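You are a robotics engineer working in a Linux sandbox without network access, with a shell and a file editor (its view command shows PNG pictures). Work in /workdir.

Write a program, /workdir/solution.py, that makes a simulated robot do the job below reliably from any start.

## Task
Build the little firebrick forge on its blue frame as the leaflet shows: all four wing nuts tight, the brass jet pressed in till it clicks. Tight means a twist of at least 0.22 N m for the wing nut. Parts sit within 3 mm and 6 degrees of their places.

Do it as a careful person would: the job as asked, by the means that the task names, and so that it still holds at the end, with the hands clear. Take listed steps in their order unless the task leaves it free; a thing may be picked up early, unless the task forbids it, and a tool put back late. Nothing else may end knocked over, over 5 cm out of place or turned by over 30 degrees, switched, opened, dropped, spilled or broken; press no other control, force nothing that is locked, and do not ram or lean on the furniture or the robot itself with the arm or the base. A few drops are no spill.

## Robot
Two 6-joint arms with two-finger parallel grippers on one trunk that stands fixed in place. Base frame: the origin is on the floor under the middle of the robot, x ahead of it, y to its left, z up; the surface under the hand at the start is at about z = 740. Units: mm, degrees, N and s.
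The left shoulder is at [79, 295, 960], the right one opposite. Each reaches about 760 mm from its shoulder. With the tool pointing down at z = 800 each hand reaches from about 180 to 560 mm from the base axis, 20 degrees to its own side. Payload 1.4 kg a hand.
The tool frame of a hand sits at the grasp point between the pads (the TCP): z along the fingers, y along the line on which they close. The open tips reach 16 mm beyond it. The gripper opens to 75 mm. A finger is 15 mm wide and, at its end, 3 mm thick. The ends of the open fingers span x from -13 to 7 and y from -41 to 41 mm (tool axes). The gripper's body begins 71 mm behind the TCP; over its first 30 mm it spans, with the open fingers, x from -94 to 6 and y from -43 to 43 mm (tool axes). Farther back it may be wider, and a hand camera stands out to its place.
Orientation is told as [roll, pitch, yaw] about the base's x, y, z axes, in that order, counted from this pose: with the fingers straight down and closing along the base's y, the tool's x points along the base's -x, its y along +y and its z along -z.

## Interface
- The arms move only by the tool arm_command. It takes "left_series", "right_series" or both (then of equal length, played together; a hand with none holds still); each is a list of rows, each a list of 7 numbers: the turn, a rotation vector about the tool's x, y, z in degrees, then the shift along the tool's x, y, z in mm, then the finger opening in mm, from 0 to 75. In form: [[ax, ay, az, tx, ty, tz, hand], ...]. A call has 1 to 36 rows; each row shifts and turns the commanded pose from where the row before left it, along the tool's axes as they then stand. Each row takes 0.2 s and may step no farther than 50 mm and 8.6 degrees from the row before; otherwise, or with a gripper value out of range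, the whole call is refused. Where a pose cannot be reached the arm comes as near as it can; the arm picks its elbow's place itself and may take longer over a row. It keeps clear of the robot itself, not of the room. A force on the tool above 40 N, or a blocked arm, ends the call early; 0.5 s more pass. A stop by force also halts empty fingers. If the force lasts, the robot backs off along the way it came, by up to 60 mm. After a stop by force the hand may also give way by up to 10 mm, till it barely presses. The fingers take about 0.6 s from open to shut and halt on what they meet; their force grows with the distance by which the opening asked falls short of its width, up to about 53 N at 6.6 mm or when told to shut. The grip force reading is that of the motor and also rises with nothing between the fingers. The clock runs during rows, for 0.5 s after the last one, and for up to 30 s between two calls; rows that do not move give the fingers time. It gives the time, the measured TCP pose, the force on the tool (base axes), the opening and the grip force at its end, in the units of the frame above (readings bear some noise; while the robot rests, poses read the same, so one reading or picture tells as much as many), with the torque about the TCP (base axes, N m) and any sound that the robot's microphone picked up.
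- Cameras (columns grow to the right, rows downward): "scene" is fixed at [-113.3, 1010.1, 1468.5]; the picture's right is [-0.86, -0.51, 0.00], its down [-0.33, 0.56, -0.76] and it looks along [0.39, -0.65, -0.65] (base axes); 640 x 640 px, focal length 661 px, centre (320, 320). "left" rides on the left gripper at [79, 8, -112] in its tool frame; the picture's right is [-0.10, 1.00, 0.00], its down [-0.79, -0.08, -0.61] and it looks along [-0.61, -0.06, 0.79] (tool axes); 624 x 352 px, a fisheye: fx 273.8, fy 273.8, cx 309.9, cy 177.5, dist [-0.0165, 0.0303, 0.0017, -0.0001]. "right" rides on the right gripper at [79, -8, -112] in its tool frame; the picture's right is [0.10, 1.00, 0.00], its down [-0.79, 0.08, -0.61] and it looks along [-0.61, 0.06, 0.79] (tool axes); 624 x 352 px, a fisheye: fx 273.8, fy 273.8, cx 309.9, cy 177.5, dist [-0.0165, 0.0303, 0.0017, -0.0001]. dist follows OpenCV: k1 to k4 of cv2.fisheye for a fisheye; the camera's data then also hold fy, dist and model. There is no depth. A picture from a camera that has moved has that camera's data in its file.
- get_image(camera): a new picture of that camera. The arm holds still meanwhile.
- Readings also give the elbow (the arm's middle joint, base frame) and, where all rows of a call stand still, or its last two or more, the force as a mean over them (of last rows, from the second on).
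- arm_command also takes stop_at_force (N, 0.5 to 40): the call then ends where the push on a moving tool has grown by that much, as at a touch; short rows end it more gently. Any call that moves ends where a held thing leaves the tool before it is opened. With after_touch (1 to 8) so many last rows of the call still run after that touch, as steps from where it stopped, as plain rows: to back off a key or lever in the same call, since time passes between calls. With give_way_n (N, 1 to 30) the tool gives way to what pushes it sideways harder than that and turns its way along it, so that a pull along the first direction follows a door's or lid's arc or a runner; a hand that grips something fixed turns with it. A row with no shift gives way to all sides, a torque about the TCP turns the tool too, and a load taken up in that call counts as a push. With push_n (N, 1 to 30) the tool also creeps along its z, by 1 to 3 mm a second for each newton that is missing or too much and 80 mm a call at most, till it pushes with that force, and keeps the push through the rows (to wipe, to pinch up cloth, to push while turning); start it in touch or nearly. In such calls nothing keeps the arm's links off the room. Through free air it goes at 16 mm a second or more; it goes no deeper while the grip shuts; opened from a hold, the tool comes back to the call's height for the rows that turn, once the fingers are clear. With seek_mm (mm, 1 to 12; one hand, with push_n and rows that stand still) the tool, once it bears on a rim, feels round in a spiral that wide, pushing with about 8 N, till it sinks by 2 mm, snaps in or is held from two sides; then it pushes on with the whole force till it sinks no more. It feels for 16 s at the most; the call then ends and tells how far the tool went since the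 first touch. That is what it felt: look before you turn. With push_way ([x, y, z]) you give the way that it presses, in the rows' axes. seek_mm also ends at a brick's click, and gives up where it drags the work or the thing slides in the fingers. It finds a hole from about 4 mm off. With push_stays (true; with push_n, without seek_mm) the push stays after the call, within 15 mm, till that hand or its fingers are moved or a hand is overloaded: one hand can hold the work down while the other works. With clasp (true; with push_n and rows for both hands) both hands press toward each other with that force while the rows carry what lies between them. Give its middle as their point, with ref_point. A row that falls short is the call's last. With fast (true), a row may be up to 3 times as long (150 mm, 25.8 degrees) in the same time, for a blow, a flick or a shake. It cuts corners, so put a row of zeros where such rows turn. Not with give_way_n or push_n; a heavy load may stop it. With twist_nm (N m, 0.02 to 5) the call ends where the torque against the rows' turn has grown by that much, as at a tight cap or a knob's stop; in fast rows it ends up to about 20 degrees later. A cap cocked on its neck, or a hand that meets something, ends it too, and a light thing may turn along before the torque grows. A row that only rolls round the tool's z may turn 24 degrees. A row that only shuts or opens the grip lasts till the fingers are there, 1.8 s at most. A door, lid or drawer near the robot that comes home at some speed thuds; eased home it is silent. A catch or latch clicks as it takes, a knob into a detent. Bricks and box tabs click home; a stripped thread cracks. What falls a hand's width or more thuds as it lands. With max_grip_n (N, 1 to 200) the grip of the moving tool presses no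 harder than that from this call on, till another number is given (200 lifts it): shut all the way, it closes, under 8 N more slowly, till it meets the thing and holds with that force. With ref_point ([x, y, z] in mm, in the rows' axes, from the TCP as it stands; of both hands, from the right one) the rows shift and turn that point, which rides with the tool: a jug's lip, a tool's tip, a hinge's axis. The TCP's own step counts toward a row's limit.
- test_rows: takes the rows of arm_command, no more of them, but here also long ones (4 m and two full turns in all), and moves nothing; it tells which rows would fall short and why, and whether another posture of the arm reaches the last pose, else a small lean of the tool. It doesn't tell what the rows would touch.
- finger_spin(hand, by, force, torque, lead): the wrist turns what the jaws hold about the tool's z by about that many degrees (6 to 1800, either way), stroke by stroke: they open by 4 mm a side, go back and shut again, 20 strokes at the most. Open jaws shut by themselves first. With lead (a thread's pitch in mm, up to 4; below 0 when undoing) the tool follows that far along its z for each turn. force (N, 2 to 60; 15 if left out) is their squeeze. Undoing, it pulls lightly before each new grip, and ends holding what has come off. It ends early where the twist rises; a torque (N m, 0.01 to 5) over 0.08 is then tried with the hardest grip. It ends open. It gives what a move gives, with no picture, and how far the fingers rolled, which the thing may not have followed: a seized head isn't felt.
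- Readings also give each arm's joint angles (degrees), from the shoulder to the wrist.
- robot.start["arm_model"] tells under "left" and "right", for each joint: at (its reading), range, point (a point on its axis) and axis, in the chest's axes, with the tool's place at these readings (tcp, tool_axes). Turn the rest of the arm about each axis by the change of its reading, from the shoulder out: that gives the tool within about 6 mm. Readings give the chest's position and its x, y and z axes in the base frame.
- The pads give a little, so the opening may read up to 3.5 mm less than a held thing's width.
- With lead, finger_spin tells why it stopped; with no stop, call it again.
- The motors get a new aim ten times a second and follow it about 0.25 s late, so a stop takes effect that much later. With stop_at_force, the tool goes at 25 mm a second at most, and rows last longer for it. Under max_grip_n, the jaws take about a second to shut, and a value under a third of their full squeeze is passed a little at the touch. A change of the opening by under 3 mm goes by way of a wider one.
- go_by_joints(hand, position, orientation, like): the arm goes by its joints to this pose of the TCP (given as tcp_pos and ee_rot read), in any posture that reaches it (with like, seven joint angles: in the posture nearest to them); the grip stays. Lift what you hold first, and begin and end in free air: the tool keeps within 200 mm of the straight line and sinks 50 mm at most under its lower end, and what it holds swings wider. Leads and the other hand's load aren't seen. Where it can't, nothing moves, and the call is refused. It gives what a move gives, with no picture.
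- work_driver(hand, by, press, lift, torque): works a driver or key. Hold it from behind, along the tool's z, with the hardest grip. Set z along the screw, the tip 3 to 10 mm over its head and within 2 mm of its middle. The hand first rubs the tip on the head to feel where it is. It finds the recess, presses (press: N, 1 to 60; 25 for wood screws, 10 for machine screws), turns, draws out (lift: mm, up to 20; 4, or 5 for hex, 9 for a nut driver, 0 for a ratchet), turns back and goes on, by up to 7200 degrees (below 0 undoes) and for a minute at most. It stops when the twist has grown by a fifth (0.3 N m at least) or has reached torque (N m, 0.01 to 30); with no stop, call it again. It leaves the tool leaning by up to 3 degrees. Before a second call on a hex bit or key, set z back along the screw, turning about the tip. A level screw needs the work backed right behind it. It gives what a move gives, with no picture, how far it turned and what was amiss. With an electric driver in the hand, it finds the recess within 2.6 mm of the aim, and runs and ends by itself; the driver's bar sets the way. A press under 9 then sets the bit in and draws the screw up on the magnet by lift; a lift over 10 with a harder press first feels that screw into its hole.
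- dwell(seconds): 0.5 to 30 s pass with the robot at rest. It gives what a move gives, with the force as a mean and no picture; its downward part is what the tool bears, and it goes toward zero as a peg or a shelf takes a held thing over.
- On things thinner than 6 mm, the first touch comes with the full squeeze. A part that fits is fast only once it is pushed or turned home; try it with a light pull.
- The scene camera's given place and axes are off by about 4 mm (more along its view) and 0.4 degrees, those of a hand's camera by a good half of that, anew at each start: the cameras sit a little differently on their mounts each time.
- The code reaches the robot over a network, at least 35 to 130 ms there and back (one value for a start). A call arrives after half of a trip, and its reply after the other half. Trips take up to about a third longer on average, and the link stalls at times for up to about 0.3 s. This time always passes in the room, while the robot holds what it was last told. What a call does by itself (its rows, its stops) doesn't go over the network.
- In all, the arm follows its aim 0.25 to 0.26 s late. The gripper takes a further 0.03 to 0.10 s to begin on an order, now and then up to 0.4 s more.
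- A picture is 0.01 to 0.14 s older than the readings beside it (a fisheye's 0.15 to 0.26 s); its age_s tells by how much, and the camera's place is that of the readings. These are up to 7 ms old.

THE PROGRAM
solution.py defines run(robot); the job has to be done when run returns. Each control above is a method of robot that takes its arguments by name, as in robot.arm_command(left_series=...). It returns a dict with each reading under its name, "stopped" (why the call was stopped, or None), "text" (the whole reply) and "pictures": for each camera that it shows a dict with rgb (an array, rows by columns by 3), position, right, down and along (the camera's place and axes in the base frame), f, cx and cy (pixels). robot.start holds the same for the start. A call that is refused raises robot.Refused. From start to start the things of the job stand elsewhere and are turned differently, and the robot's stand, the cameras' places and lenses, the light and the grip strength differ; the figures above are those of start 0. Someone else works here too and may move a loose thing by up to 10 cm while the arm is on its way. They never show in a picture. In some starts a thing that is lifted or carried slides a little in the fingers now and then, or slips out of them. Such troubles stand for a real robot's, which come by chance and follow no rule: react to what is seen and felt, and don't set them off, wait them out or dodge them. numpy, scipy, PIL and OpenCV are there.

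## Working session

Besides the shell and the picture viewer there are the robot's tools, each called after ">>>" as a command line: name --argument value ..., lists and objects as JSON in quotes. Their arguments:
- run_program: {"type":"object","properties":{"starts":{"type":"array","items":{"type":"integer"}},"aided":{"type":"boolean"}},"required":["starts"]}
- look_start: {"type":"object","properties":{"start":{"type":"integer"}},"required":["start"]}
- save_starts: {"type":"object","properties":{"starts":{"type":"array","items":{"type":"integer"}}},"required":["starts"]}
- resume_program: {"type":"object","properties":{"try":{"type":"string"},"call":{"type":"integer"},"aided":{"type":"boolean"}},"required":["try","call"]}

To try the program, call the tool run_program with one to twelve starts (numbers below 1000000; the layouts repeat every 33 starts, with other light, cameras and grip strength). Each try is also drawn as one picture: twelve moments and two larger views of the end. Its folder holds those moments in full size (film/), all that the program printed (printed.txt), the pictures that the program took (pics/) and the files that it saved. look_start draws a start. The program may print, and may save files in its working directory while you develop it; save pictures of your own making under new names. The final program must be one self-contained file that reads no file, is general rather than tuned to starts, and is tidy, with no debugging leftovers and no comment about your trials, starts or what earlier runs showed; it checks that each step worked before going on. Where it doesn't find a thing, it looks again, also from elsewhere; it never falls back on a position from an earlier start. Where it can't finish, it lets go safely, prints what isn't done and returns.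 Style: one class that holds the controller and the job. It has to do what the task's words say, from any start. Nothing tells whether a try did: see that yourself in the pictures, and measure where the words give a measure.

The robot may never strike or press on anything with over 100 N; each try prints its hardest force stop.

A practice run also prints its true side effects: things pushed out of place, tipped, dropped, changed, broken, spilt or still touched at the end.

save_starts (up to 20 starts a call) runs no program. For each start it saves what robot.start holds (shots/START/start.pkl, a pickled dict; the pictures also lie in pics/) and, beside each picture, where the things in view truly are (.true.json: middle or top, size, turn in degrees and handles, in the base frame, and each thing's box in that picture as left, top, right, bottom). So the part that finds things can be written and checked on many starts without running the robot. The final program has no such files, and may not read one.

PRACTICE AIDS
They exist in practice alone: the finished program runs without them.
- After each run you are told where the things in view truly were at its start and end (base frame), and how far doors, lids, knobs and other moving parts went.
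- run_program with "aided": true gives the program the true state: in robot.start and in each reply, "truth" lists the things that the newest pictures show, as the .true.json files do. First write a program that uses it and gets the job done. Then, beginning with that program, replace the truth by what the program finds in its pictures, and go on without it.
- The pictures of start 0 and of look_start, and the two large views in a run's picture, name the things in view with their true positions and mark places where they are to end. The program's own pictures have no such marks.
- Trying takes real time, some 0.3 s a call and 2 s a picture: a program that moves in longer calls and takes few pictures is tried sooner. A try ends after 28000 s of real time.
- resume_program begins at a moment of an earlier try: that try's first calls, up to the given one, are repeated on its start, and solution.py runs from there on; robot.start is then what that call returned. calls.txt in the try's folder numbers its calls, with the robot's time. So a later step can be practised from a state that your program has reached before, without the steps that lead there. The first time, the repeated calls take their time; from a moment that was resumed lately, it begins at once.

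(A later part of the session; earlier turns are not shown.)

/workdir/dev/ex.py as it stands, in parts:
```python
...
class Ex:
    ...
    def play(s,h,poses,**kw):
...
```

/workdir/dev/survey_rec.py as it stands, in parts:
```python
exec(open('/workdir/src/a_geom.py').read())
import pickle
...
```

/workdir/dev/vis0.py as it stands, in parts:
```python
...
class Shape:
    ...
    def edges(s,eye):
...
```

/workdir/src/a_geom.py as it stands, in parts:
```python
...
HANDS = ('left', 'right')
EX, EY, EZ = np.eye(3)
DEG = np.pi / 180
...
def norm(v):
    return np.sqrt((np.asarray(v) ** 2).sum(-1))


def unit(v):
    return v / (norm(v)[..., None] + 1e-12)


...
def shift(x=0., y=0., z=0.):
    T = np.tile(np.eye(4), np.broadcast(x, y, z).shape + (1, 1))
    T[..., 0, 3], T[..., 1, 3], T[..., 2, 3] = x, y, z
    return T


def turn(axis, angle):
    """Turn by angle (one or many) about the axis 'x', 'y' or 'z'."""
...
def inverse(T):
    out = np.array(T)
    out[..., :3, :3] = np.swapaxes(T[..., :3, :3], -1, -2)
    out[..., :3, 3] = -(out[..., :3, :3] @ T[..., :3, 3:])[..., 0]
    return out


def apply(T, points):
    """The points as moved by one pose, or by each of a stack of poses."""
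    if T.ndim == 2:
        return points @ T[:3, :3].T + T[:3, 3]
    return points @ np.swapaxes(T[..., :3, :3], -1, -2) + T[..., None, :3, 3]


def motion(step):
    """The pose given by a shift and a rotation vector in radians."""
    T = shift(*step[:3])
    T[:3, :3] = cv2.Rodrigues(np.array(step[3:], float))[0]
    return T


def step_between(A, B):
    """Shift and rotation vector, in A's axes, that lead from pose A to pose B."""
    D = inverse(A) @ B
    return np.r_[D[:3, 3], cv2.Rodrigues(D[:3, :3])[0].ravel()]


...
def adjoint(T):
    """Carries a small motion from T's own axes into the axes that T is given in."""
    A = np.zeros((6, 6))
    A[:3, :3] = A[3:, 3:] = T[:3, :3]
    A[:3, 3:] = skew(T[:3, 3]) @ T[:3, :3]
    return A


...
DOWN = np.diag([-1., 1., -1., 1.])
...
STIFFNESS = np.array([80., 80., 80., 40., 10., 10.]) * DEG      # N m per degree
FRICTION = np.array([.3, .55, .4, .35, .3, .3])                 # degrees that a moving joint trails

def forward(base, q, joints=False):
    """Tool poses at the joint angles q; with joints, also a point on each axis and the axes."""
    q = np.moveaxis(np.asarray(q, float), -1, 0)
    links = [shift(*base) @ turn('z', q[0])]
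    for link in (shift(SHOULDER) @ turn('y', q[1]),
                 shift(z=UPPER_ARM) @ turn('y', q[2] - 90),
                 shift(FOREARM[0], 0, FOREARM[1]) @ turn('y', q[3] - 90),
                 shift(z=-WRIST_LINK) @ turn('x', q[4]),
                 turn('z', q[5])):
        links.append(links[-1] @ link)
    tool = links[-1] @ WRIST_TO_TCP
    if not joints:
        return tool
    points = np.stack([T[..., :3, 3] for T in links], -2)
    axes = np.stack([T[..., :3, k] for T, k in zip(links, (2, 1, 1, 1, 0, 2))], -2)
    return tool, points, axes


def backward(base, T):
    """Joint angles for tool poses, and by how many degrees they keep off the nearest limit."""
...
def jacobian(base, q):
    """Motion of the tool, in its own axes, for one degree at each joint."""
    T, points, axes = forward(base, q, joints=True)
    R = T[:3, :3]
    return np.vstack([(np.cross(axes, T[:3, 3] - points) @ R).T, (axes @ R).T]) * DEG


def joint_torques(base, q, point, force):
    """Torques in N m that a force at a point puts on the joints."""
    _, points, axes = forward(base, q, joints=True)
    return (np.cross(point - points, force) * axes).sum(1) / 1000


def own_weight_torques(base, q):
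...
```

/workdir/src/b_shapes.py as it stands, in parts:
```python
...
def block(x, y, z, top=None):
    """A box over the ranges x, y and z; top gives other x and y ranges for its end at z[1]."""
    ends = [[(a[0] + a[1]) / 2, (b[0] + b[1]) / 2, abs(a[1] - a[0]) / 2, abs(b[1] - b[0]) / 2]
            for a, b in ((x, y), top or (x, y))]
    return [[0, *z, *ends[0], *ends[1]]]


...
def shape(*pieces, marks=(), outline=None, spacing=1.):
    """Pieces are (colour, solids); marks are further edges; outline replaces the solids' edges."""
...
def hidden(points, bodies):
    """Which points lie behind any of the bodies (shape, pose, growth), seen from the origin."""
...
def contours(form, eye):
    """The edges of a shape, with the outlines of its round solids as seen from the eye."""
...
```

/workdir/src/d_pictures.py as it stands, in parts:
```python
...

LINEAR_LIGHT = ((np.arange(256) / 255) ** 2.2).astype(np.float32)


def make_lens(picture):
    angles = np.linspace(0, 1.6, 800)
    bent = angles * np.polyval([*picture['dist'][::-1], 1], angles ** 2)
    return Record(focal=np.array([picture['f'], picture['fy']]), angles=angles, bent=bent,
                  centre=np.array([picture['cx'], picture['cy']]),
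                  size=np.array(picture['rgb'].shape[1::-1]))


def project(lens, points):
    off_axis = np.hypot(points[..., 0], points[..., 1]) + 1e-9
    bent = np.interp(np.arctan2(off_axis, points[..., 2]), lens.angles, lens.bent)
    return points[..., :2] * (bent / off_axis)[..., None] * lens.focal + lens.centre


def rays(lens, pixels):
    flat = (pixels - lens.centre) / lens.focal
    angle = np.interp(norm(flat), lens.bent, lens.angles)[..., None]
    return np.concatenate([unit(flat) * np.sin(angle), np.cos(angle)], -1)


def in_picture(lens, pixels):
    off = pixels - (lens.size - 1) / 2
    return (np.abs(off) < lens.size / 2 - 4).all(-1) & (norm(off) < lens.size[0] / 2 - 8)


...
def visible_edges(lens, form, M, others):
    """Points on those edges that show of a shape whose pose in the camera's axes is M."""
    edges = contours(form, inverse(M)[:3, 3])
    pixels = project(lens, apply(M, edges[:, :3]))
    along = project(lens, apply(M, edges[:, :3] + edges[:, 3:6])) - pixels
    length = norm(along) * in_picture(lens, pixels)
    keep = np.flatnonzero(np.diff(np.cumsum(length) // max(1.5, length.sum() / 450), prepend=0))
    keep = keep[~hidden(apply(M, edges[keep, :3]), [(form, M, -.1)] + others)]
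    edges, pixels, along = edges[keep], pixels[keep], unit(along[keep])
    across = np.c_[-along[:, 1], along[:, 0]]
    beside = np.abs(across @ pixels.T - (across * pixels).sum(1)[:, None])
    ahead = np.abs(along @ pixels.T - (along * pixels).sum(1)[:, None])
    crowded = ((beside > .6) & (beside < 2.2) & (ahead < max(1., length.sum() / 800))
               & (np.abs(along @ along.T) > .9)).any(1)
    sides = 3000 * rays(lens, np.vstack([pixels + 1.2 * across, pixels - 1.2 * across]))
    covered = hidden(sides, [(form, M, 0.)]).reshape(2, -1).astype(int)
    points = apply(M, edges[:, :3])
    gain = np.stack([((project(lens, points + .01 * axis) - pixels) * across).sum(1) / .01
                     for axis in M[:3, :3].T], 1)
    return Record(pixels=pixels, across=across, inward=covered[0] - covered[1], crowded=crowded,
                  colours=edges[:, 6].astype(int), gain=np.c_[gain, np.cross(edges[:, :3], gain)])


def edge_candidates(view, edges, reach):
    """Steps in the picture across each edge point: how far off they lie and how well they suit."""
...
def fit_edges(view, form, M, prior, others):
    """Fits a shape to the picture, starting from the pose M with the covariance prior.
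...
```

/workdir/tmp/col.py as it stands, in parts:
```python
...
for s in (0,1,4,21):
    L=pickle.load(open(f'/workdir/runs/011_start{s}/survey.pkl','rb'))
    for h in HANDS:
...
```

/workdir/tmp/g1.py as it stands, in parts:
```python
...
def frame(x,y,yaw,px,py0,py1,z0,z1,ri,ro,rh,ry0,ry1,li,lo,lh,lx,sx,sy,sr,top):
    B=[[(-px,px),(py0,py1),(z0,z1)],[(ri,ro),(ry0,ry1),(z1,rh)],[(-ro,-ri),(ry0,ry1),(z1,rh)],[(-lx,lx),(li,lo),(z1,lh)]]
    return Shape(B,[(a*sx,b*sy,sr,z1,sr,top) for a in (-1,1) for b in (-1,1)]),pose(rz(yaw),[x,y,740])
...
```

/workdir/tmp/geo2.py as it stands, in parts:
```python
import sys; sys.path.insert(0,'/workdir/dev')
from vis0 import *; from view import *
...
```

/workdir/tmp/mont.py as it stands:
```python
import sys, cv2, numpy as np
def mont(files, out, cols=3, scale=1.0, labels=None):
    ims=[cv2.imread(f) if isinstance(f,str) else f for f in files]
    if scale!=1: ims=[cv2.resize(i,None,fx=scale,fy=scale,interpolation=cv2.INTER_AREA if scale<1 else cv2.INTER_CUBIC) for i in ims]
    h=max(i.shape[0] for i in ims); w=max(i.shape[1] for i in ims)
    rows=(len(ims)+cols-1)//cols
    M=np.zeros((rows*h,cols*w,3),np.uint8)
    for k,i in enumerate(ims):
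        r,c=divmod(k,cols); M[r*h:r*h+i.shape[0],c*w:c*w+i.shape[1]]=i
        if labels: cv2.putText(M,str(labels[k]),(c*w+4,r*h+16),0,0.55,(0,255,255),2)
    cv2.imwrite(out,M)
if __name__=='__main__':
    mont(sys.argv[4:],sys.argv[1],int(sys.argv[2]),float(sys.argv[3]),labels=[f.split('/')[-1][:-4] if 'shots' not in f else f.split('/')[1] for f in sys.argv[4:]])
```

```bash
cd /workdir; cat > src/e_filter.py <<'E'


# ---------------------------------------------------------------- the robot and its job

# An arm's errors: joint offsets, joint give under load, shift and lean of its foot, shift and
# turn of its camera, and the joints' play at the moment.
OFFSET, GIVE, FOOT, MOUNT, PLAY = (slice(6 * k, 6 * k + 6) for k in range(5))
USUAL_ERRORS = np.r_[np.zeros(6), 0, .04, .03, .35, .95, .9, 0, 0, 0, 0, -.9 * DEG, 0, np.zeros(12)]
ERROR_SPREAD = np.r_[.6, .5, .7, .8, 1.2, 4, 0, .02, .04, .1, .15, .2,
                     3, 3, 3, .15 * DEG, .35 * DEG, 0, [2.5] * 3, [.25 * DEG] * 3,
                     .1, .05, .05, .06, .08, .08]
TRAIL = np.array([.55, 0, 0, .05, .22, .2])     # share of a joint's lag that its link adds


def spread(across, up, tilt, yaw):
    """Covariance of a pose, from its spreads in mm and degrees."""
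    return np.diag(np.square([across, across, up, tilt * DEG, tilt * DEG, yaw * DEG]))


PICTURE_NOISE = spread(.08, .08, .04, .04)


class ForgeBuilder:
    """Controls both arms, keeps track of all parts and builds the forge."""

    def __init__(self, robot):
        self.robot = robot
        self.things, self.views = [], []
        self.table = Record(front=300., right=-450., back=850., left=550.)
        self.covariance = np.diag(np.tile(ERROR_SPREAD ** 2, 2))
        self.arms = []
        for k, hand in enumerate(HANDS):
            points = robot.start['arm_model'][hand]['point']
            base = np.round(robot.start['chest position']) + (*points[0][:2], points[1][2])
            self.arms.append(Record(
                kind='arm', hand=hand, side=1 - 2 * k, base=base, errors=USUAL_ERRORS.copy(),
                slots=np.arange(30) + 30 * k, held=None, q=None, wood=None))
        for arm in self.arms:
            arm.aim = self.read_pose(robot.start, arm)
            arm.grip = min(robot.start[arm.hand + '_opening'], 75)
        self.take_readings(robot.start)

    # ------------------------------------------------------------ the filter

    @staticmethod
    def read_pose(reply, arm):
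        roll, pitch, yaw = reply[arm.hand + '_ee_rot']
        return (shift(*reply[arm.hand + '_tcp_pos'])
                @ turn('z', yaw) @ turn('y', pitch) @ turn('x', roll) @ DOWN)

    def take_readings(self, reply):
        self.reply = reply
        for arm in self.arms:
            s = arm.side
            q = np.delete(reply[arm.hand + '_joint angles'], 2) * (-s, 1, 1, 1, s, s)
            q[4] -= 90 * s
            weights = np.repeat([.03 / .12, .03 / (.06 * DEG)], 3)
            J = jacobian(arm.base, q) * weights[:, None]
            rest = step_between(forward(arm.base, q), self.read_pose(reply, arm)) * weights
            q += np.linalg.solve(J.T @ J + np.eye(6), J.T @ rest)
            if arm.q is not None:
                self.forget_play(arm, np.abs(q - arm.q))
            arm.q, arm.opening = q, reply[arm.hand + '_opening']
            arm.lag = backward(arm.base, arm.aim)[0] - q
            self.refresh(arm)

    def forget_play(self, arm, travel):
        """The farther a joint has moved, the less is known of its play."""
        kept, slots = np.exp(-travel / .3), arm.slots[PLAY]
        arm.errors[PLAY] *= kept
        self.covariance[slots] *= kept[:, None]
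        self.covariance[:, slots] *= kept
        self.covariance[slots, slots] += (1 - kept ** 2) * ERROR_SPREAD[PLAY] ** 2

    @staticmethod
    def load_torques(arm, q):
        if not arm.held:
            return np.zeros(6)
        centre = apply(forward(arm.base, q) @ arm.held.pose, SHAPES[arm.held.kind].centre)
        return joint_torques(arm.base, q, centre, -WEIGHTS[arm.held.kind] * EZ)

    @staticmethod
    def foot(arm):
        return shift(*arm.base) @ motion(arm.errors[FOOT]) @ shift(*-arm.base)

    def refresh(self, arm):
        """Works out where the tool truly is, and how that depends on the arm's errors."""
        load = self.load_torques(arm, arm.q)
        torques = own_weight_torques(arm.base, arm.q) + load
        q = (arm.q + arm.errors[OFFSET] + arm.errors[GIVE] * torques + arm.errors[PLAY]
             - TRAIL * np.clip(arm.lag + load / STIFFNESS, -FRICTION, FRICTION))
        arm.tool = self.foot(arm) @ forward(arm.base, q)
        J = jacobian(arm.base, q)
        arm.gain = np.hstack([J, J * torques, adjoint(inverse(arm.tool) @ shift(*arm.base)),
                              np.zeros((6, 6)), J])

    def where(self, body):
        """The pose of a thing, or of an arm's tool, in the base frame."""
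        if body.kind == 'arm':
            return body.tool
        return self.where(body.parent) @ body.pose if body.parent else body.pose

    def gain(self, body):
        """How a body moves, in its own axes, with each number of the filter."""
        G = np.zeros((6, len(self.covariance)))
        if body is None:
            return G
        G[:, body.slots] = body.gain if body.kind == 'arm' else np.eye(6)
        if body.kind != 'arm':
            G += adjoint(inverse(body.pose)) @ self.gain(body.parent)
        return G

    def camera(self, arm):
        mount = CAMERA[arm.hand] @ motion(arm.errors[MOUNT])
        G = adjoint(inverse(mount)) @ self.gain(arm)
        G[:, arm.slots[MOUNT]] = np.eye(6)
        return arm.tool @ mount, G

    def learn(self, G, information, pull, noise=PICTURE_NOISE):
        """Takes in a measurement of the motion G x state, given in information form."""
        shared = self.covariance @ G.T
        damping = np.linalg.inv(np.eye(6) + information @ (G @ shared + noise))
        change = shared @ damping @ pull
        self.covariance -= shared @ damping @ information @ shared.T
        self.covariance = (self.covariance + self.covariance.T) / 2
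        for arm in self.arms:
            arm.errors += change[arm.slots]
            arm.tool = arm.tool @ motion(arm.gain @ change[arm.slots])
        for thing in self.things:
            thing.pose = thing.pose @ motion(change[thing.slots])

    def add_thing(self, kind, pose, doubt):
        thing = Record(kind=kind, slots=len(self.covariance) + np.arange(6))
        self.covariance = np.pad(self.covariance, (0, 6))
        self.things.append(thing)
        self.put(thing, pose, doubt)
        return thing

    def put(self, thing, pose, doubt, parent=None):
        """Forgets where a thing was and takes it to be at this pose on its parent."""
        thing.pose, thing.parent, thing.misses = pose, parent, 0
        self.covariance[thing.slots] = self.covariance[:, thing.slots] = 0
        self.unsettle(thing, doubt)

    def unsettle(self, thing, doubt):
        """Adds doubt, given in the base's axes, about a thing that may have moved."""
        level = shift(*SHAPES[thing.kind].centre)
        level[:3, :3] = self.where(thing)[:3, :3].T
        A = adjoint(level)
        self.covariance[np.ix_(thing.slots, thing.slots)] += A @ doubt @ A.T

    def attach(self, thing, parent):
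        """From now on the thing moves with the parent: an arm, another thing or None."""
        pose = inverse(self.where(parent)) @ self.where(thing) if parent else self.where(thing)
        G = self.gain(thing) - adjoint(inverse(pose)) @ self.gain(parent)
        self.covariance[thing.slots] = G @ self.covariance
        self.covariance[:, thing.slots] = self.covariance @ G.T
        thing.pose, thing.parent = pose, parent

    # ------------------------------------------------------------ seeing

    def other(self, arm):
        return self.arms[arm is self.arms[0]]

    @staticmethod
    def hand_bodies(tool, opening):
        return [(PALM, tool)] + [(FINGERS[s], tool @ shift(y=s * opening / 2)) for s in FINGERS]

    def arm_bodies(self, arm):
        """The shapes that an arm is made of, each with its pose."""
        return (self.hand_bodies(arm.tool, arm.opening) + [(CAMERA_ARM, arm.tool)]
                + list(zip(ARM_LINKS, link_poses(arm.base, arm.q)[1:4])))

    def make_view(self, arm, picture):
        """A picture together with the robot's state and the colours as against the table's."""
        camera = self.camera(arm)[0]
        view = Record(arm=arm, rgb=np.ascontiguousarray(picture['rgb']), lens=make_lens(picture),
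                      reply=self.reply, aims=[a.aim for a in self.arms])
        self.place_view(view)
        pixels = np.mgrid[:view.lens.size[0]:8, :view.lens.size[1]:8].reshape(2, -1).T
        pixels = pixels[in_picture(view.lens, pixels)]
        ways = rays(view.lens, pixels)
        spots = ways * ((TABLE_Z - camera[2, 3]) / np.minimum(ways @ camera[2, :3], -.01))[:, None]
        bare = (self.table_margin(apply(camera, spots)) > 0) & ~hidden(spots, self.blockers(view))
        logs = np.log(view.rgb + np.float32(6))
        tones = cv2.blur(logs, (3, 3))[pixels[bare, 1], pixels[bare, 0]]
        if len(tones) > 40 or arm.wood is None:
            warmth = tones[:, 0] - tones[:, 2]
            wood = np.median(tones[warmth >= np.percentile(warmth, 60)], 0)
            for _ in range(3):
                likeness = np.exp(-.5 * norm((tones - wood) @ TONE_AXES / (.25, .04, .06)) ** 2)
                wood = np.average(tones, 0, likeness + 1e-9)
            arm.wood = wood if arm.wood is None else (arm.wood + wood) / 2
        cells = ((logs - np.float32(arm.wood)) @ TONE_AXES - TONE_LOW) / TONE_STEP
        view.tones = (np.rint(cells).clip(0, TONE_CELLS - 1)
                      @ np.float32([TONE_CELLS ** 2, TONE_CELLS, 1])).astype(np.uint16)
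        return view

    def place_view(self, view):
        arm = view.arm
        view.camera = self.camera(arm)[0]
        view.robot = ([(*body, 1.) for body in self.hand_bodies(arm.tool, arm.opening)]
                      + [(*body, 5.) for body in self.arm_bodies(self.other(arm))])

    def table_margin(self, points):
        """How far the points lie inside the table's edges."""
        x, y, table = points[..., 0], points[..., 1], self.table
        return np.min([x - table.front, table.back - x, y - table.right, table.left - y], 0)

    def blockers(self, view, but=None):
        """All that can hide something in this view, in the camera's axes."""
        bodies = view.robot + [(SHAPES[t.kind], self.where(t), -.8)
                               for t in self.things if t is not but]
        back = inverse(view.camera)
        return [(form, back @ T, grow) for form, T, grow in bodies]

    def sight_fingers(self, view):
        """Learns from the own fingers how the camera sits on the hand."""
        arm = view.arm
        for side, form in FINGERS.items():
            camera, G = self.camera(arm)
            finger_pose = shift(y=side * arm.opening / 2)
            M = inverse(camera) @ arm.tool @ finger_pose
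            G = adjoint(inverse(finger_pose)) @ self.gain(arm) - adjoint(inverse(M)) @ G
            fit = fit_edges(view, form, M, G @ self.covariance @ G.T + 9 * PICTURE_NOISE, [])
            if fit and fit.met > .5:
                self.learn(G, fit.information, fit.pull, 9 * PICTURE_NOISE)

    def sight(self, view, thing, doubt=None):
        """Fits a thing in a new view. True if it is there, False if not, None if out of sight."""
        self.place_view(view)
        form, M = SHAPES[thing.kind], inverse(view.camera) @ self.where(thing)
        middle = apply(M, form.centre)
        if norm(middle) > 18 * form.radius or middle[2] < -form.radius:
            return None
        G = self.gain(thing) - adjoint(inverse(M)) @ self.camera(view.arm)[1]
        before = self.covariance.copy()
        if doubt is not None:
            self.unsettle(thing, doubt)
        fit = fit_edges(view, form, M, G @ self.covariance @ G.T + PICTURE_NOISE,
                        self.blockers(view, thing))
        thing.fit = fit
        if fit is None or fit.met < .45 or fit.surprise > 40:
            self.covariance = before
            return fit and False
        self.learn(G, fit.information, fit.pull)
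        return True
E
python3 - <<'E'
import re
p='/workdir/src/a_geom.py'; s=open(p).read()
s=s.replace('''def forward(base, q, joints=False):
    """Tool poses at the joint angles q; with joints, also a point on each axis and the axes."""
    q = np''','''def link_poses(base, q):
    q = np''').replace('''        links.append(links[-1] @ link)
''','''        links.append(links[-1] @ link)
    return links


def forward(base, q, joints=False):
    """Tool poses at the joint angles q; with joints, also a point on each axis and the axes."""
    links = link_poses(base, q)
''')
open(p,'w').write(s)
p='/workdir/src/d_pictures.py'; s=open(p).read()
s=s.replace('''astype(np.float32)


def make_lens''','''astype(np.float32)

# A tone is brightness, redness and blueness: logarithms, taken against the table's wood.
TONE_AXES = np.float32([[1 / 3, 1, 0], [1 / 3, -1, -1], [1 / 3, 0, 1]])
TONE_CELLS = 40
TONE_LOW, TONE_STEP = np.float32([-2, -.6, -.75]), np.float32([.085, .033, .037])


def colour_chance(view, colour, pixels):
    return np.ones(pixels.shape[:-1])


def make_lens''')
open(p,'w').write(s)
E
cat > dev/lib.py <<'E'
import pickle,sys,glob,os,time
os.environ['OPENBLAS_NUM_THREADS']='1'
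sys.path.insert(0,'/workdir/tmp')
from mont import mont
for f in sorted(glob.glob('/workdir/src/*.py')): exec(compile(open(f).read(),f,'exec'))
np.set_printoptions(precision=2,suppress=True,linewidth=220)
KIND={'forge frame':'frame','flat firebrick':'flat','bored firebrick':'bored','long firebrick':'long','short firebrick':'short','clamp bar':'bar','burner nozzle':'nozzle','burner pipe':'pipe','air bell':'bell','wing nut':'nut','burner rest':'rest'}
def truepose(t):
    k=KIND[t['name']]; return shift(*t['centre'][:2],t['foot_top_z'][0])@turn('z',t['yaw']+90*(k=='long'))
def overlay(b,view,scale=2,things=None,crop=None):
    im=cv2.resize(view.rgb[:,:,::-1],None,fx=scale,fy=scale,interpolation=cv2.INTER_CUBIC)
    back=inverse(view.camera)
    L=[(SHAPES[t.kind],back@b.where(t),b.blockers(view,t)) for t in (things or b.things)]+[(f,back@T,[]) for f,T,g in view.robot[1:3]]
    for form,M,o in L:
        try: e=visible_edges(view.lens,form,M,o)
        except Exception as ex: continue
        for p,c in zip(((e.pixels+.5)*scale-.5).round().astype(int),e.crowded): im[p[1]:p[1]+1+scale//5,p[0]:p[0]+1+scale//5]=(255,255,0) if c else (0,255,0)
    if crop is not None:
        u=project(view.lens,apply(back,np.array(crop[0],float))); r=int(crop[1]*scale)
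        im=cv2.getRectSubPix(im,(2*r,2*r),tuple(float(x) for x in np.round(u*scale)+.5))
    return im[::-1,::-1].copy()
E
cat > tmp/t1.py <<'E'
import sys; sys.path.insert(0,'/workdir/dev')
from lib import *
def replay(b,v):
    for a,aim in zip(b.arms,v.aims): a.aim=aim
    b.take_readings(v.reply); b.place_view(v)
def load(s):
    L=pickle.load(open(f'/workdir/runs/011_start{s}/survey.pkl','rb'))
    b=ForgeBuilder(Record(start=L[0]['r'])); V=[]; bad=False
    for d in L:
        bad|=bool(d['r'].get('stopped'))
        for a in b.arms: a.aim=b.read_pose(d['r'],a) if bad else d['cmd'][a.hand]
        b.take_readings(d['r'])
        if not d['r'].get('stopped'): V+=[b.make_view(a,d['pics'][a.hand]) for a in b.arms if abs(a.lag).max()<1.2]
    tr={(t['name'],*t['centre']):t for d in L[1:] for x in d['truth'] for t in x if t['name'] in KIND}
    return b,V,list(tr.values())
if __name__=='__main__':
  for s in sys.argv[1:]:
    t0=time.time(); b,V,tr=load(s); print('load',time.time()-t0)
    for t in tr:
        if t['name']!='burner rest': b.add_thing(KIND[t['name']],truepose(t),spread(.4,.05,.03,.4))
    for v in V[4:6]+V:
        t0=time.time(); replay(b,v); b.sight_fingers(v); o=[]
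        for t in sorted(b.things,key=lambda t:norm(b.where(t)[:3,3]-v.camera[:3,3])/SHAPES[t.kind].radius):
            r=b.sight(v,t)
            if r is not None: o.append(f"{t.kind[:3]}{'' if r else '!'}{t.fit.met:.2f}/{t.fit.surprise:.0f}")
        print(v.arm.hand[0],'%.2f'%(time.time()-t0),*o)
    for a in b.arms: print(a.errors.reshape(5,6))
    mont([overlay(b,v,1.5) if 0 else overlay(b,v,2) for v in V[4:6]+V[-2:]],'/workdir/tmp/m.png',2,.8)
E
python3 tmp/t1.py 1
```

```text
load 0.26465559005737305
l 0.15 fra0.77/4 fla0.85/12 fla0.80/10 bar0.82/3 bar0.83/3 fla0.79/2 bor0.72/3 fla0.86/4 lon0.72/3 lon0.81/1 pip0.85/0
r 0.13 fra0.78/3 bar0.78/10 bar0.79/1 lon0.68/9 lon0.75/2 fla0.75/1 fla0.74/1 fla0.72/0 pip0.80/8 bor0.73/1 fla0.67/0 noz0.69/1
l 0.10 fra0.75/1 fla0.82/3 fla0.82/2 bar0.84/1 fla0.73/0 bar0.83/1 bor0.74/2 fla0.51/0 fla0.70/2 lon0.79/0 lon0.82/0
r 0.07 fra0.77/3 bar0.78/1 bar0.79/0 lon0.79/1 lon0.74/0 fla0.75/0 fla0.76/1 fla0.79/0 pip0.85/1 bor0.72/0 fla0.69/0 noz0.70/0 nut0.70/3
l 0.04 fla0.81/2 fla0.82/1 fla0.82/3 bor0.76/6 fla0.80/0
r 0.07 fra0.76/1 bar0.76/9 bar0.79/3 lon0.80/1 lon0.72/1 fla0.73/1 fla0.67/0 fla0.71/0 pip0.79/0 bel0.76/0 sho0.70/0
l 0.06 fra0.78/0 fla0.85/2 bar0.83/0 fla0.80/2 bar0.83/1 fla0.79/1 bor0.70/0 fla0.86/1 lon0.71/1 lon0.80/1 pip0.84/0
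r 0.07 fra0.79/0 bar0.78/2 bar0.79/2 lon0.66/1 lon0.75/1 fla0.75/0 fla0.73/0 fla0.72/0 pip0.80/1 bor0.73/1 fla0.67/0 noz0.69/0
l 0.06 fra0.80/11 bar0.79/9 bar0.83/0 fla0.86/2 fla0.84/1 fla0.82/0 fla0.76/2 bor0.80/0 fla0.74/1
r 0.05 fra0.77/4 lon0.74/7 lon0.69/5 pip0.83/0 noz0.68/2 bel0.75/2 sho0.75/2
r 0.04 lon0.70/0 bel0.73/3 sho0.74/0
l 0.08 fra0.75/15 fla0.87/0 fla0.83/2 fla0.81/2 bor0.65/2 fla0.73/2 fla0.73/4 lon0.68/0 sho0.73/0
r 0.06 fra0.76/2 lon0.71/1 lon0.72/0 bar0.81/0 bar0.79/2 pip0.78/1 bel0.73/2 fla0.80/1 fla0.74/1 fla0.80/0 bor0.66/0 sho0.75/2 fla0.77/0
l 0.04 fla0.87/7 fla0.80/2 fla0.77/1 fla0.78/3 bor0.79/1 fla0.80/4
r 0.06 fra0.74/1 lon0.71/1 lon0.70/2 bar0.80/1 bar0.79/1 pip0.75/0 bel0.69/0 sho0.76/2
l 0.06 fra0.76/2 fla0.85/1 fla0.81/1 bor0.75/3 fla0.69/1 bar0.80/2 fla0.70/3 bar0.80/0
r 0.06 fra0.76/1 lon0.80/3 lon0.66/1 fla0.67/3 pip0.80/1 bel0.75/1 sho0.72/0 noz0.62/2 nut0.76/1
l 0.03 fla0.83/2 bor0.81/1
r 0.08 fra0.79/4 bar0.77/2 bar0.80/1 lon0.61/2 lon0.71/1 fla0.81/0 fla0.71/0 fla0.77/1 fla0.72/0 bor0.62/1 sho0.69/1
[[-0.07  0.22 -0.65  1.89  1.26  1.32]
 [ 0.    0.03  0.03  0.48  0.95  0.9 ]
 [ 5.44 -0.17  4.24  0.   -0.01  0.  ]
 [-1.2  -0.76  2.63 -0.    0.   -0.01]
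 [-0.06 -0.04 -0.02  0.02 -0.13 -0.01]]
[[-0.32  0.04  0.1   1.04  0.8  -2.57]
 [ 0.    0.03  0.04  0.44  0.95  0.9 ]
 [ 5.69 -2.84  0.5   0.   -0.01  0.  ]
 [ 0.55 -2.59 -3.21 -0.    0.   -0.  ]
 [ 0.07 -0.04  0.02  0.12 -0.05 -0.04]]
```

View /workdir/tmp/m.png

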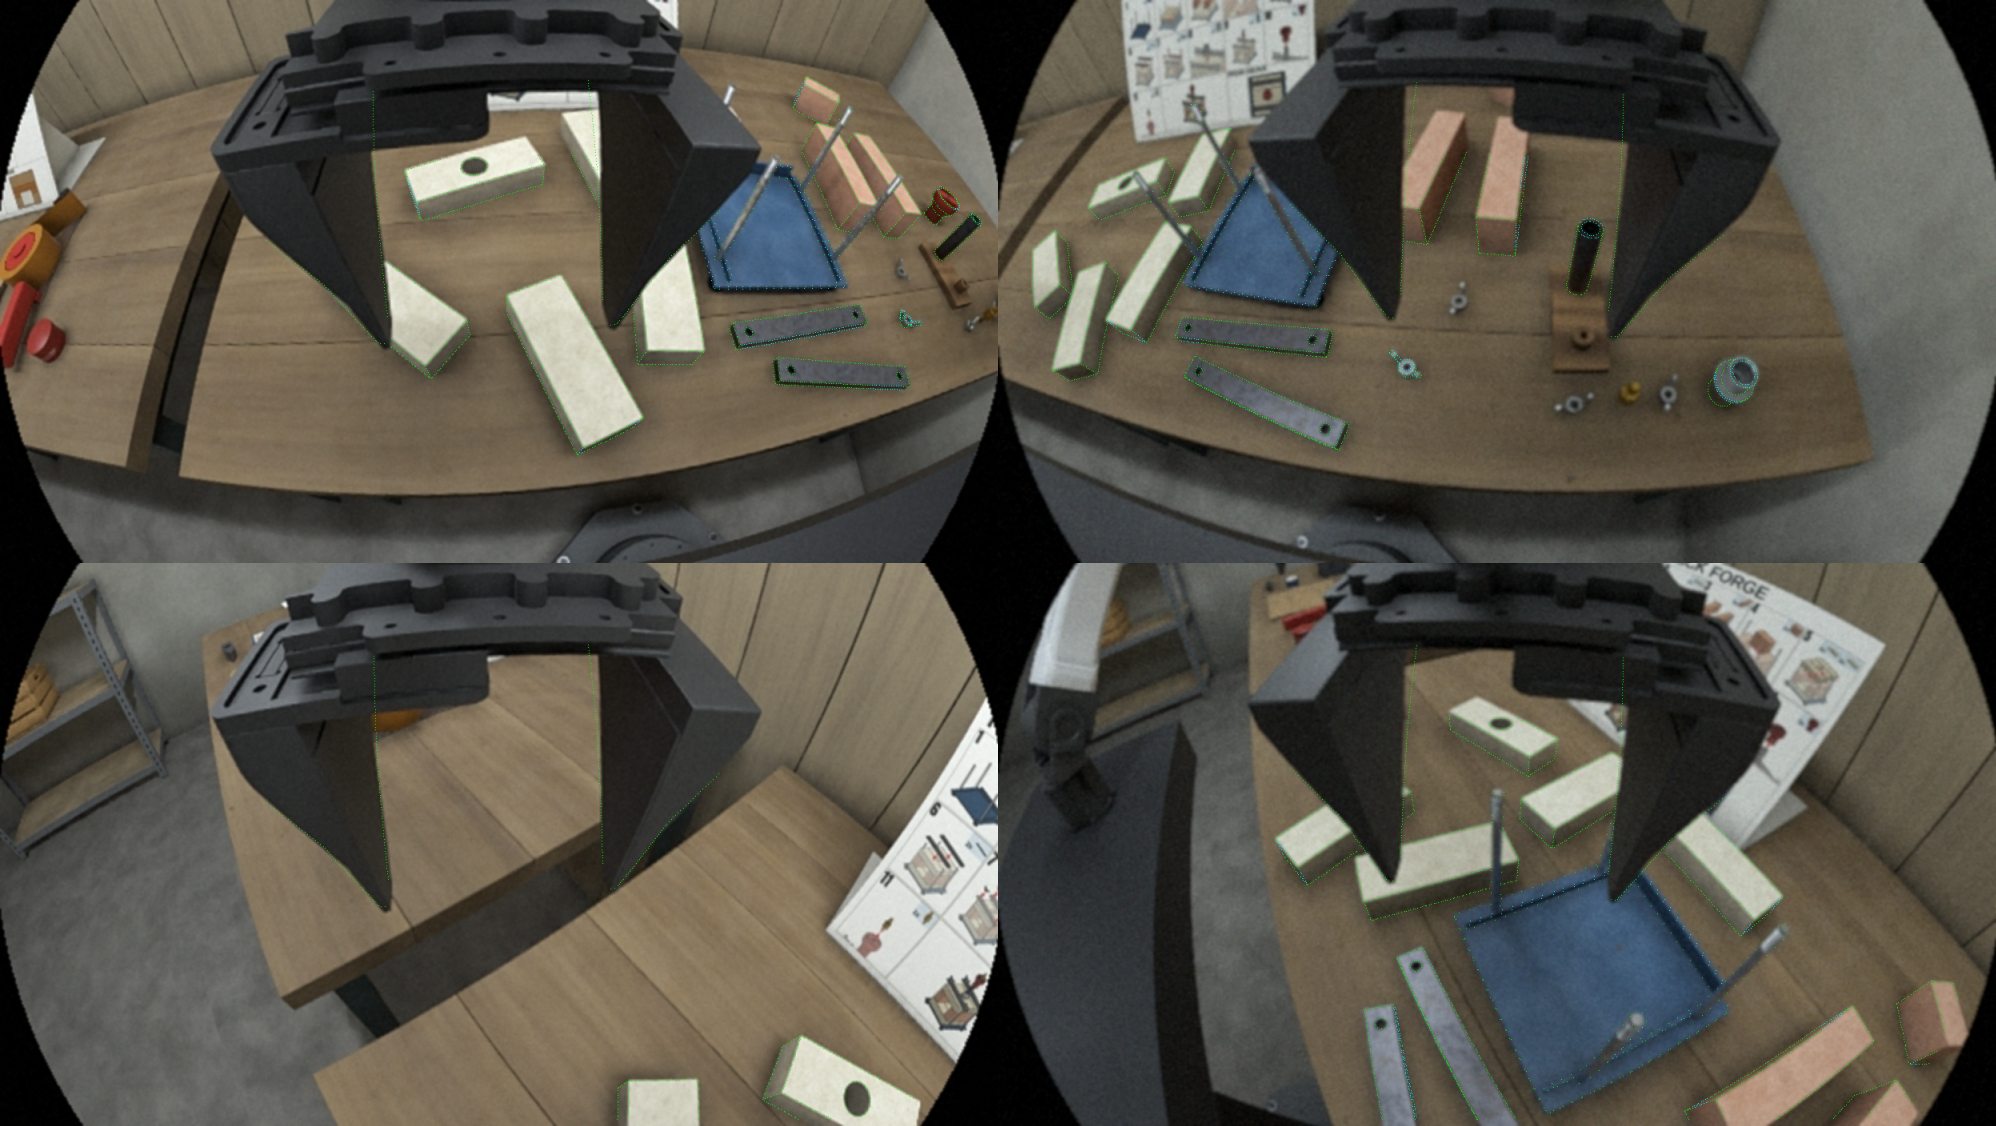

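```bash
cd /workdir; sed -i 's/return Record(pixels=pixels, across=across, inward/return Record(points=edges[:, :3], pixels=pixels, across=across,\n                  inward/' src/d_pictures.py
cat > dev/pfit.py <<'E'
from lib import *
from scipy.spatial import cKDTree
def pfit(make,par,groups,iters=6,sd=3.,show=True):
    """groups: list of (prior cov, [(view,M,others)...]) sharing one pose nuisance"""
    names=list(par); x=np.array([par[k] for k in names],float); x0=x.copy(); n=len(x); steps=[np.zeros(6) for g in groups]
    for it in range(iters):
        form=make(*x); forms=[make(*(x+.02*e)) for e in np.eye(n)]; H=np.eye(n)/sd**2; g=(x0-x)/sd**2; keep=[]; rs=[]
        width=max(2.*.7**it,.6)
        for gi,(prior,obs) in enumerate(groups):
            A=np.zeros((n+6,n+6)); bb=np.zeros(n+6); A[n:,n:]=np.linalg.inv(prior); bb[n:]=-A[n:,n:]@steps[gi]
            for v,M0,others in obs:
                M=M0@motion(steps[gi])
                try: e=visible_edges(v.lens,form,M,others)
                except Exception: continue
                if len(e.pixels)<10: continue
                off,w=edge_candidates(v,e,5); ch=w*np.exp(-.5*(off/width)**2); tot=ch.sum(1); r=(ch*off).sum(1)/(tot+1e-9); wt=tot/(tot+.08)*np.where(e.crowded,.1,1)/(1+len(r)/100)/.3**2
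                eye=inverse(M)[:3,3]; c0=contours(form,eye); k0=cKDTree(c0[:,:3]).query(e.points)[1]; tan=unit(c0[k0,3:6]); J=[]
                for f in forms:
                    c=contours(f,eye)
                    k=k0 if len(c)==len(c0) else cKDTree(np.c_[c[:,:3],20*unit(c[:,3:6])]).query(np.c_[e.points,20*tan])[1]
                    d=c[k,:3]-e.points; t2=unit(c[k,3:6]); d-=t2*(d*t2).sum(1)[:,None]; d[norm(d)>.1]=0; J.append((d*e.gain[:,:3]).sum(1)/.02)
                J=np.c_[np.array(J).T,e.gain]; A+=(J.T*wt)@J; bb+=J.T@(wt*r); rs.append((np.sum(wt*r*r),wt.sum(),np.mean(tot/(tot+.08))))
            K=np.linalg.inv(A[n:,n:]); H+=A[:n,:n]-A[:n,n:]@K@A[n:,:n]; g+=bb[:n]-A[:n,n:]@K@bb[n:]; keep.append((K,A[n:,:n],bb[n:]))
        dx=np.linalg.solve(H,g); x+=dx
        for s,(K,B,c) in zip(steps,keep): s+=K@(c-B@dx)
    rs=np.array(rs)
    if show: print('n',len(rs),'rms %.2f met %.2f'%((rs[:,0].sum()/rs[:,1].sum())**.5,rs[:,2].mean()),' '.join(f'{k}={a:.2f}({s:.2f})' for k,a,s in zip(names,x,np.sqrt(np.diag(np.linalg.inv(H))))))
    return make(*x),steps
def crop(v,form,M,others=(),size=300,centre=None,radius=None):
    e=visible_edges(v.lens,form,M,list(others)); c=apply(M,form.centre if centre is None else np.array(centre,float)); u=project(v.lens,c); r=(radius or form.radius)/norm(c)*274*1.1; s=size/2/r
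    A=np.array([[-s,0,size/2+s*u[0]],[0,-s,size/2+s*u[1]]]); im=cv2.warpAffine(v.rgb[:,:,::-1],A,(size,size),flags=cv2.INTER_CUBIC)
    for p,cr in zip((e.pixels@A[:,:2].T+A[:,2]).round().astype(int),e.crowded):
        if 0<=p.min() and p.max()<size: im[p[1],p[0]]=(255,255,0) if cr else (0,255,0)
    return im
E
cat > tmp/t2.py <<'E'
import sys; sys.path.insert(0,'/workdir/dev')
from pfit import *
def V(p): return Record(rgb=np.ascontiguousarray(p['rgb']),lens=make_lens(p))
G=[]
prior=np.diag(ERROR_SPREAD[MOUNT]**2)
def make(*x,o=75):
    z=np.array([-46,-36,-20,0,15.8]); far=np.array(x[:5]); th=np.array(x[5:10]); near=np.interp(z,[-60,15.8],[x[10],x[11]]); out=[];sol=[]
    for s in (1,-1):
        y=s*o/2
        sol+=[block((far[i],near[i]),(y,y+s*th[i]),z[i:i+2],top=((far[i+1],near[i+1]),(y,y+s*th[i+1])))[0] for i in range(4)]
        out+=[np.c_[far,0*z+y,z],np.c_[near,y+s*th,z],[(near[-1],y,z[-1]),(near[-1],y+s*th[-1],z[-1])]]
    return shape(('black',sol),outline=out)
par=dict(f0=-70,f1=-54,f2=-38,f3=-19,f4=-4,t0=22,t1=17,t2=10,t3=5.5,t4=2.7,n0=9,n1=6)
form=make(*par.values())
for s in range(33):
    st=pickle.load(open(f'/workdir/shots/{s}/start.pkl','rb'))
    for h in HANDS:
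        A=adjoint(CAMERA[h]); P=A@prior@A.T; v=V(st['pictures'][h]); G.append((P,[(v,inverse(CAMERA[h]),[])]))
import pfit as pf
init=[fit_edges(g[1][0][0],form,g[1][0][1],g[0],[]).step for g in G]
src=open('/workdir/dev/pfit.py').read().replace('steps=[np.zeros(6) for g in groups]','steps=init'); exec(src)
form,steps=pfit(make,par,G,8)
for k,h in enumerate(HANDS):
    S=np.array([adjoint(inverse(CAMERA[h]))@s for s in steps[k::2]])*[1,1,1,57,57,57]; print(S.mean(0),S.std(0),np.mean(steps[k::2],0))
mont([crop(g[1][0][0],form,g[1][0][1]@motion(s),size=450,centre=(0,k*40,-5),radius=32) for g,s in list(zip(G,steps))[8:12] for k in (1,-1)],'/workdir/tmp/m.png',4)
E
python3 tmp/t2.py
```

```text
n 66 rms 0.28 met 0.74 f0=-67.63(0.44) f1=-42.29(0.31) f2=-32.27(0.31) f3=-19.87(0.31) f4=-6.53(0.32) t0=12.52(0.12) t1=9.98(0.11) t2=5.45(0.07) t3=3.53(0.04) t4=2.68(0.04) n0=16.22(0.33) n1=6.65(0.31)
[ 1.    0.06 -0.18 -0.2  -0.62 -0.27] [1.03 1.14 2.48 0.22 0.28 0.11] [-0.27 -0.54 -0.45  0.01 -0.    0.  ]
[-1.16 -0.3  -0.73 -0.12  0.44  0.23] [1.16 0.96 2.32 0.16 0.15 0.15] [ 0.43 -0.14 -0.56 -0.01 -0.   -0.  ]
```

View /workdir/tmp/m.png

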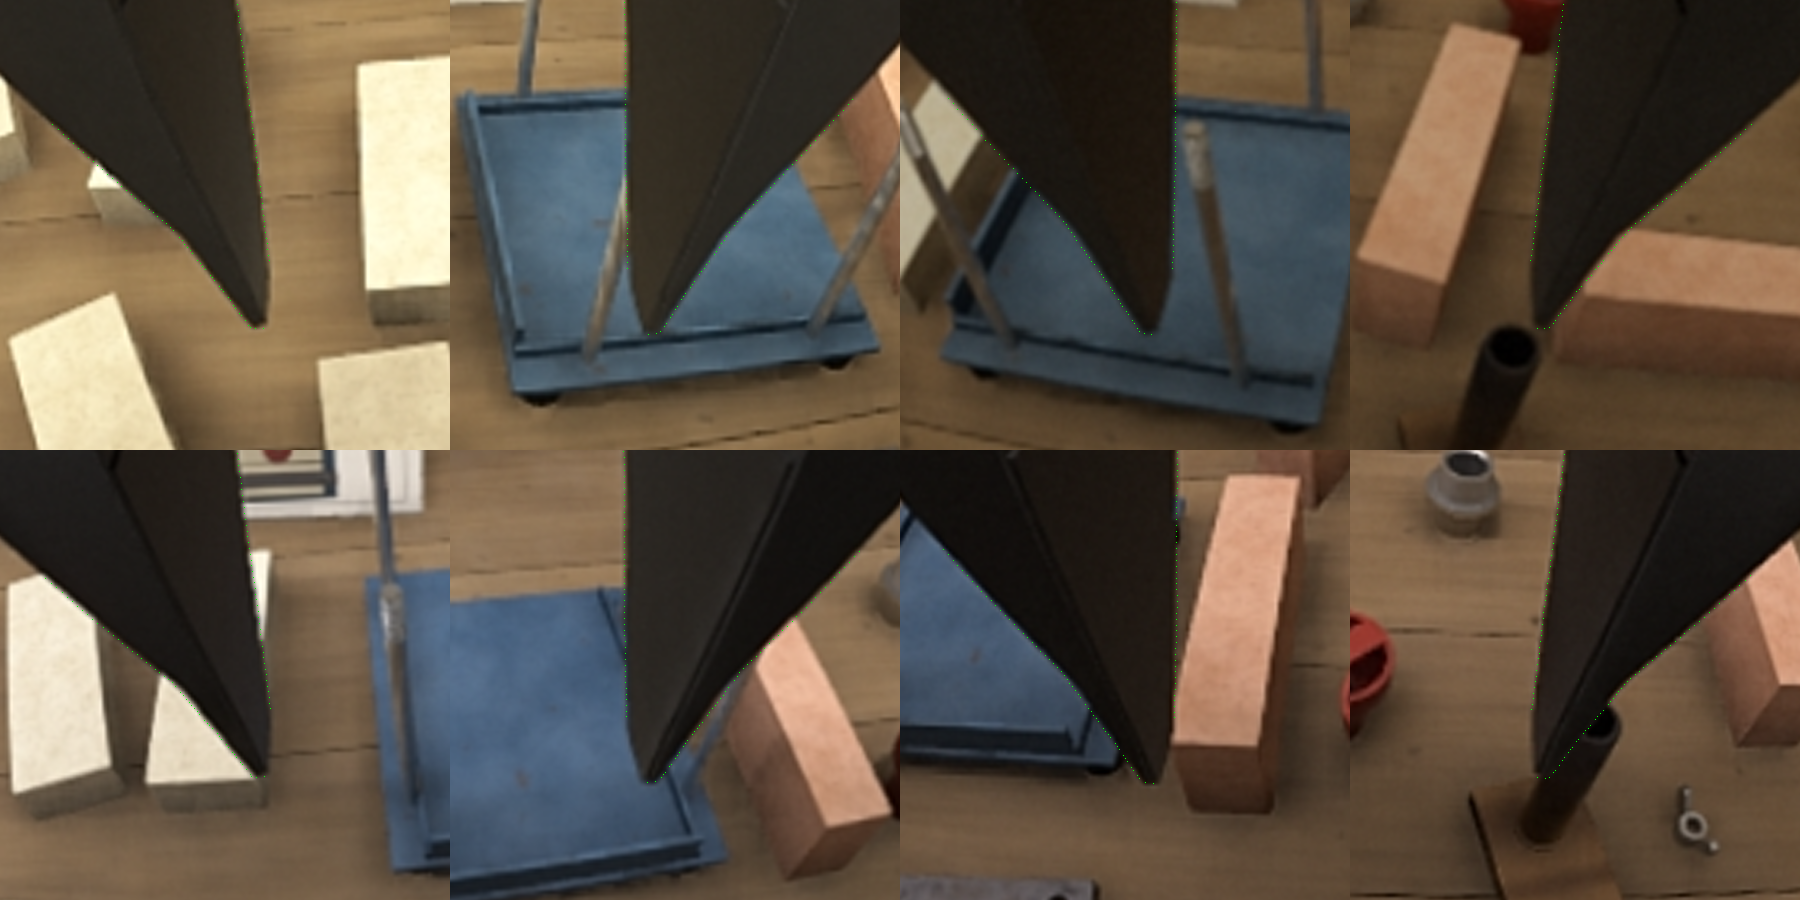

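```bash
cd /workdir; python3 - <<'E'
p='/workdir/dev/pfit.py'; s=open(p).read()
s=s.replace("show=True):","show=True,steps=None):").replace("steps=[np.zeros(6) for g in groups]","steps=steps or [np.zeros(6) for g in groups]")
s=s.replace("M=M0@motion(steps[gi])","M=motion(steps[gi])@M0").replace("J=np.c_[np.array(J).T,e.gain];","gc=e.gain[:,:3]@M[:3,:3].T; J=np.c_[np.array(J).T,gc,np.cross(apply(M,e.points),gc)];")
open(p,'w').write(s)
E
cat > tmp/t2.py <<'E'
import sys; sys.path.insert(0,'/workdir/dev')
from pfit import *
def V(p): return Record(rgb=np.ascontiguousarray(p['rgb']),lens=make_lens(p))
F=np.diag([1,-1,1,1.]); FX=np.diag([-1,1,1,1.])
print(step_between(CAMERA['left'],F@CAMERA['right']@FX)*[1,1,1,57.3,57.3,57.3])
G=[]
prior=np.diag(ERROR_SPREAD[MOUNT]**2)
def make(*x):
    z=np.array([-36,-13,15.8]); nx=np.interp(z,[-36,15.8],x[:2]); th=np.array(x[2:5])
    z2=np.array([-36,-20,0,15.8]); fx=np.array([-55,-38,-19,x[5]]); fy=np.array(x[6:10])
    sol=block((-55,8),(2,17),(-36,-13),top=((-31,7),(1,6)))+block((-31,7),(1,6),(-13,15.8),top=((-4,6),(.2,2.5)))
    sol=block((-20,0),(3,5),(-13,14),top=((-2,4),(.8,2)))
    return shape(('black',sol),outline=[np.c_[fx,fy,z2],np.c_[nx,th,z],[(fx[-1],fy[-1],15.8),(nx[-1],x[10],15.8),(nx[-1],th[-1],15.8)]])
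par=dict(n0=8,n1=6.5,t0=15,t1=6,t2=2.7,f=-5,y0=1,y1=1,y2=0,y3=0,y4=0)
def obs(p,h,o): v=V(p); return [(v,inverse(CAMERA[h])@m@shift(y=o/2),[]) for m in (np.eye(4),F)]
for s in range(33):
    st=pickle.load(open(f'/workdir/shots/{s}/start.pkl','rb'))
    for h in HANDS: G.append((prior,obs(st['pictures'][h],h,75)))
for f in sorted(glob.glob('/workdir/runs/010_start25/snap*.pkl'))[23:]+sorted(glob.glob('/workdir/runs/005_start25/snap*.pkl'))[31:]:
    d=pickle.load(open(f,'rb')); h=d['h']; o=d['r'][h+'_opening']
    if 3<o<74: G[50+(h=='right')][1].extend(obs(d['g']['pictures'][h],h,o))
f0=make(*par.values()); both=Record(**vars(f0)); e=f0.edges+[0,37.5,0,0,0,0,0]; both.edges=np.vstack([e,e*[1,-1,1,1,-1,1,1]]); both.solids=f0.solids*[1,1,1,1,1,0,0,1,1,0,0]
init=[]
for k,g in enumerate(G):
    C=CAMERA[HANDS[k%2]]; A=adjoint(C); init.append(adjoint(inverse(C))@fit_edges(g[1][0][0],both,inverse(C),A@prior@A.T,[]).step)
form,steps=pfit(make,par,G,8,steps=init)
for k,h in enumerate(HANDS):
    S=np.array(steps[k::2])*[1,1,1,57,57,57]; print(S.mean(0),S.std(0),S[25],S[11])
mont([crop(o[0],form,motion(steps[51])@o[1],size=450,centre=(0,0,-5),radius=32) for o in G[51][1][::3][:8]],'/workdir/tmp/m.png',4)
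E
python3 tmp/t2.py
```

```text
[ 0.02 -0.33  0.75  0.01  0.02 -0.02]
n 154 rms 0.22 met 0.84 n0=6.31(0.09) n1=5.23(0.10) t0=16.81(0.07) t1=7.68(0.03) t2=2.90(0.02) f=-5.82(0.12) y0=2.84(0.02) y1=1.29(0.02) y2=-0.13(0.02) y3=-0.01(0.02) y4=0.07(0.02)
[-0.27 -0.96  0.39 -0.08 -0.19  0.02] [1.19 1.39 2.53 0.13 0.1  0.13] [-0.54  0.27  1.03 -0.23 -0.32  0.08] [-1.34 -1.47 -1.91 -0.13 -0.33 -0.11]
[ 0.32 -1.46 -0.16 -0.05 -0.07 -0.03] [1.4  1.2  2.32 0.12 0.14 0.16] [-0.23 -1.53 -0.38  0.04  0.26 -0.1 ] [ 0.59 -2.79  4.92 -0.25  0.06 -0.47]
```

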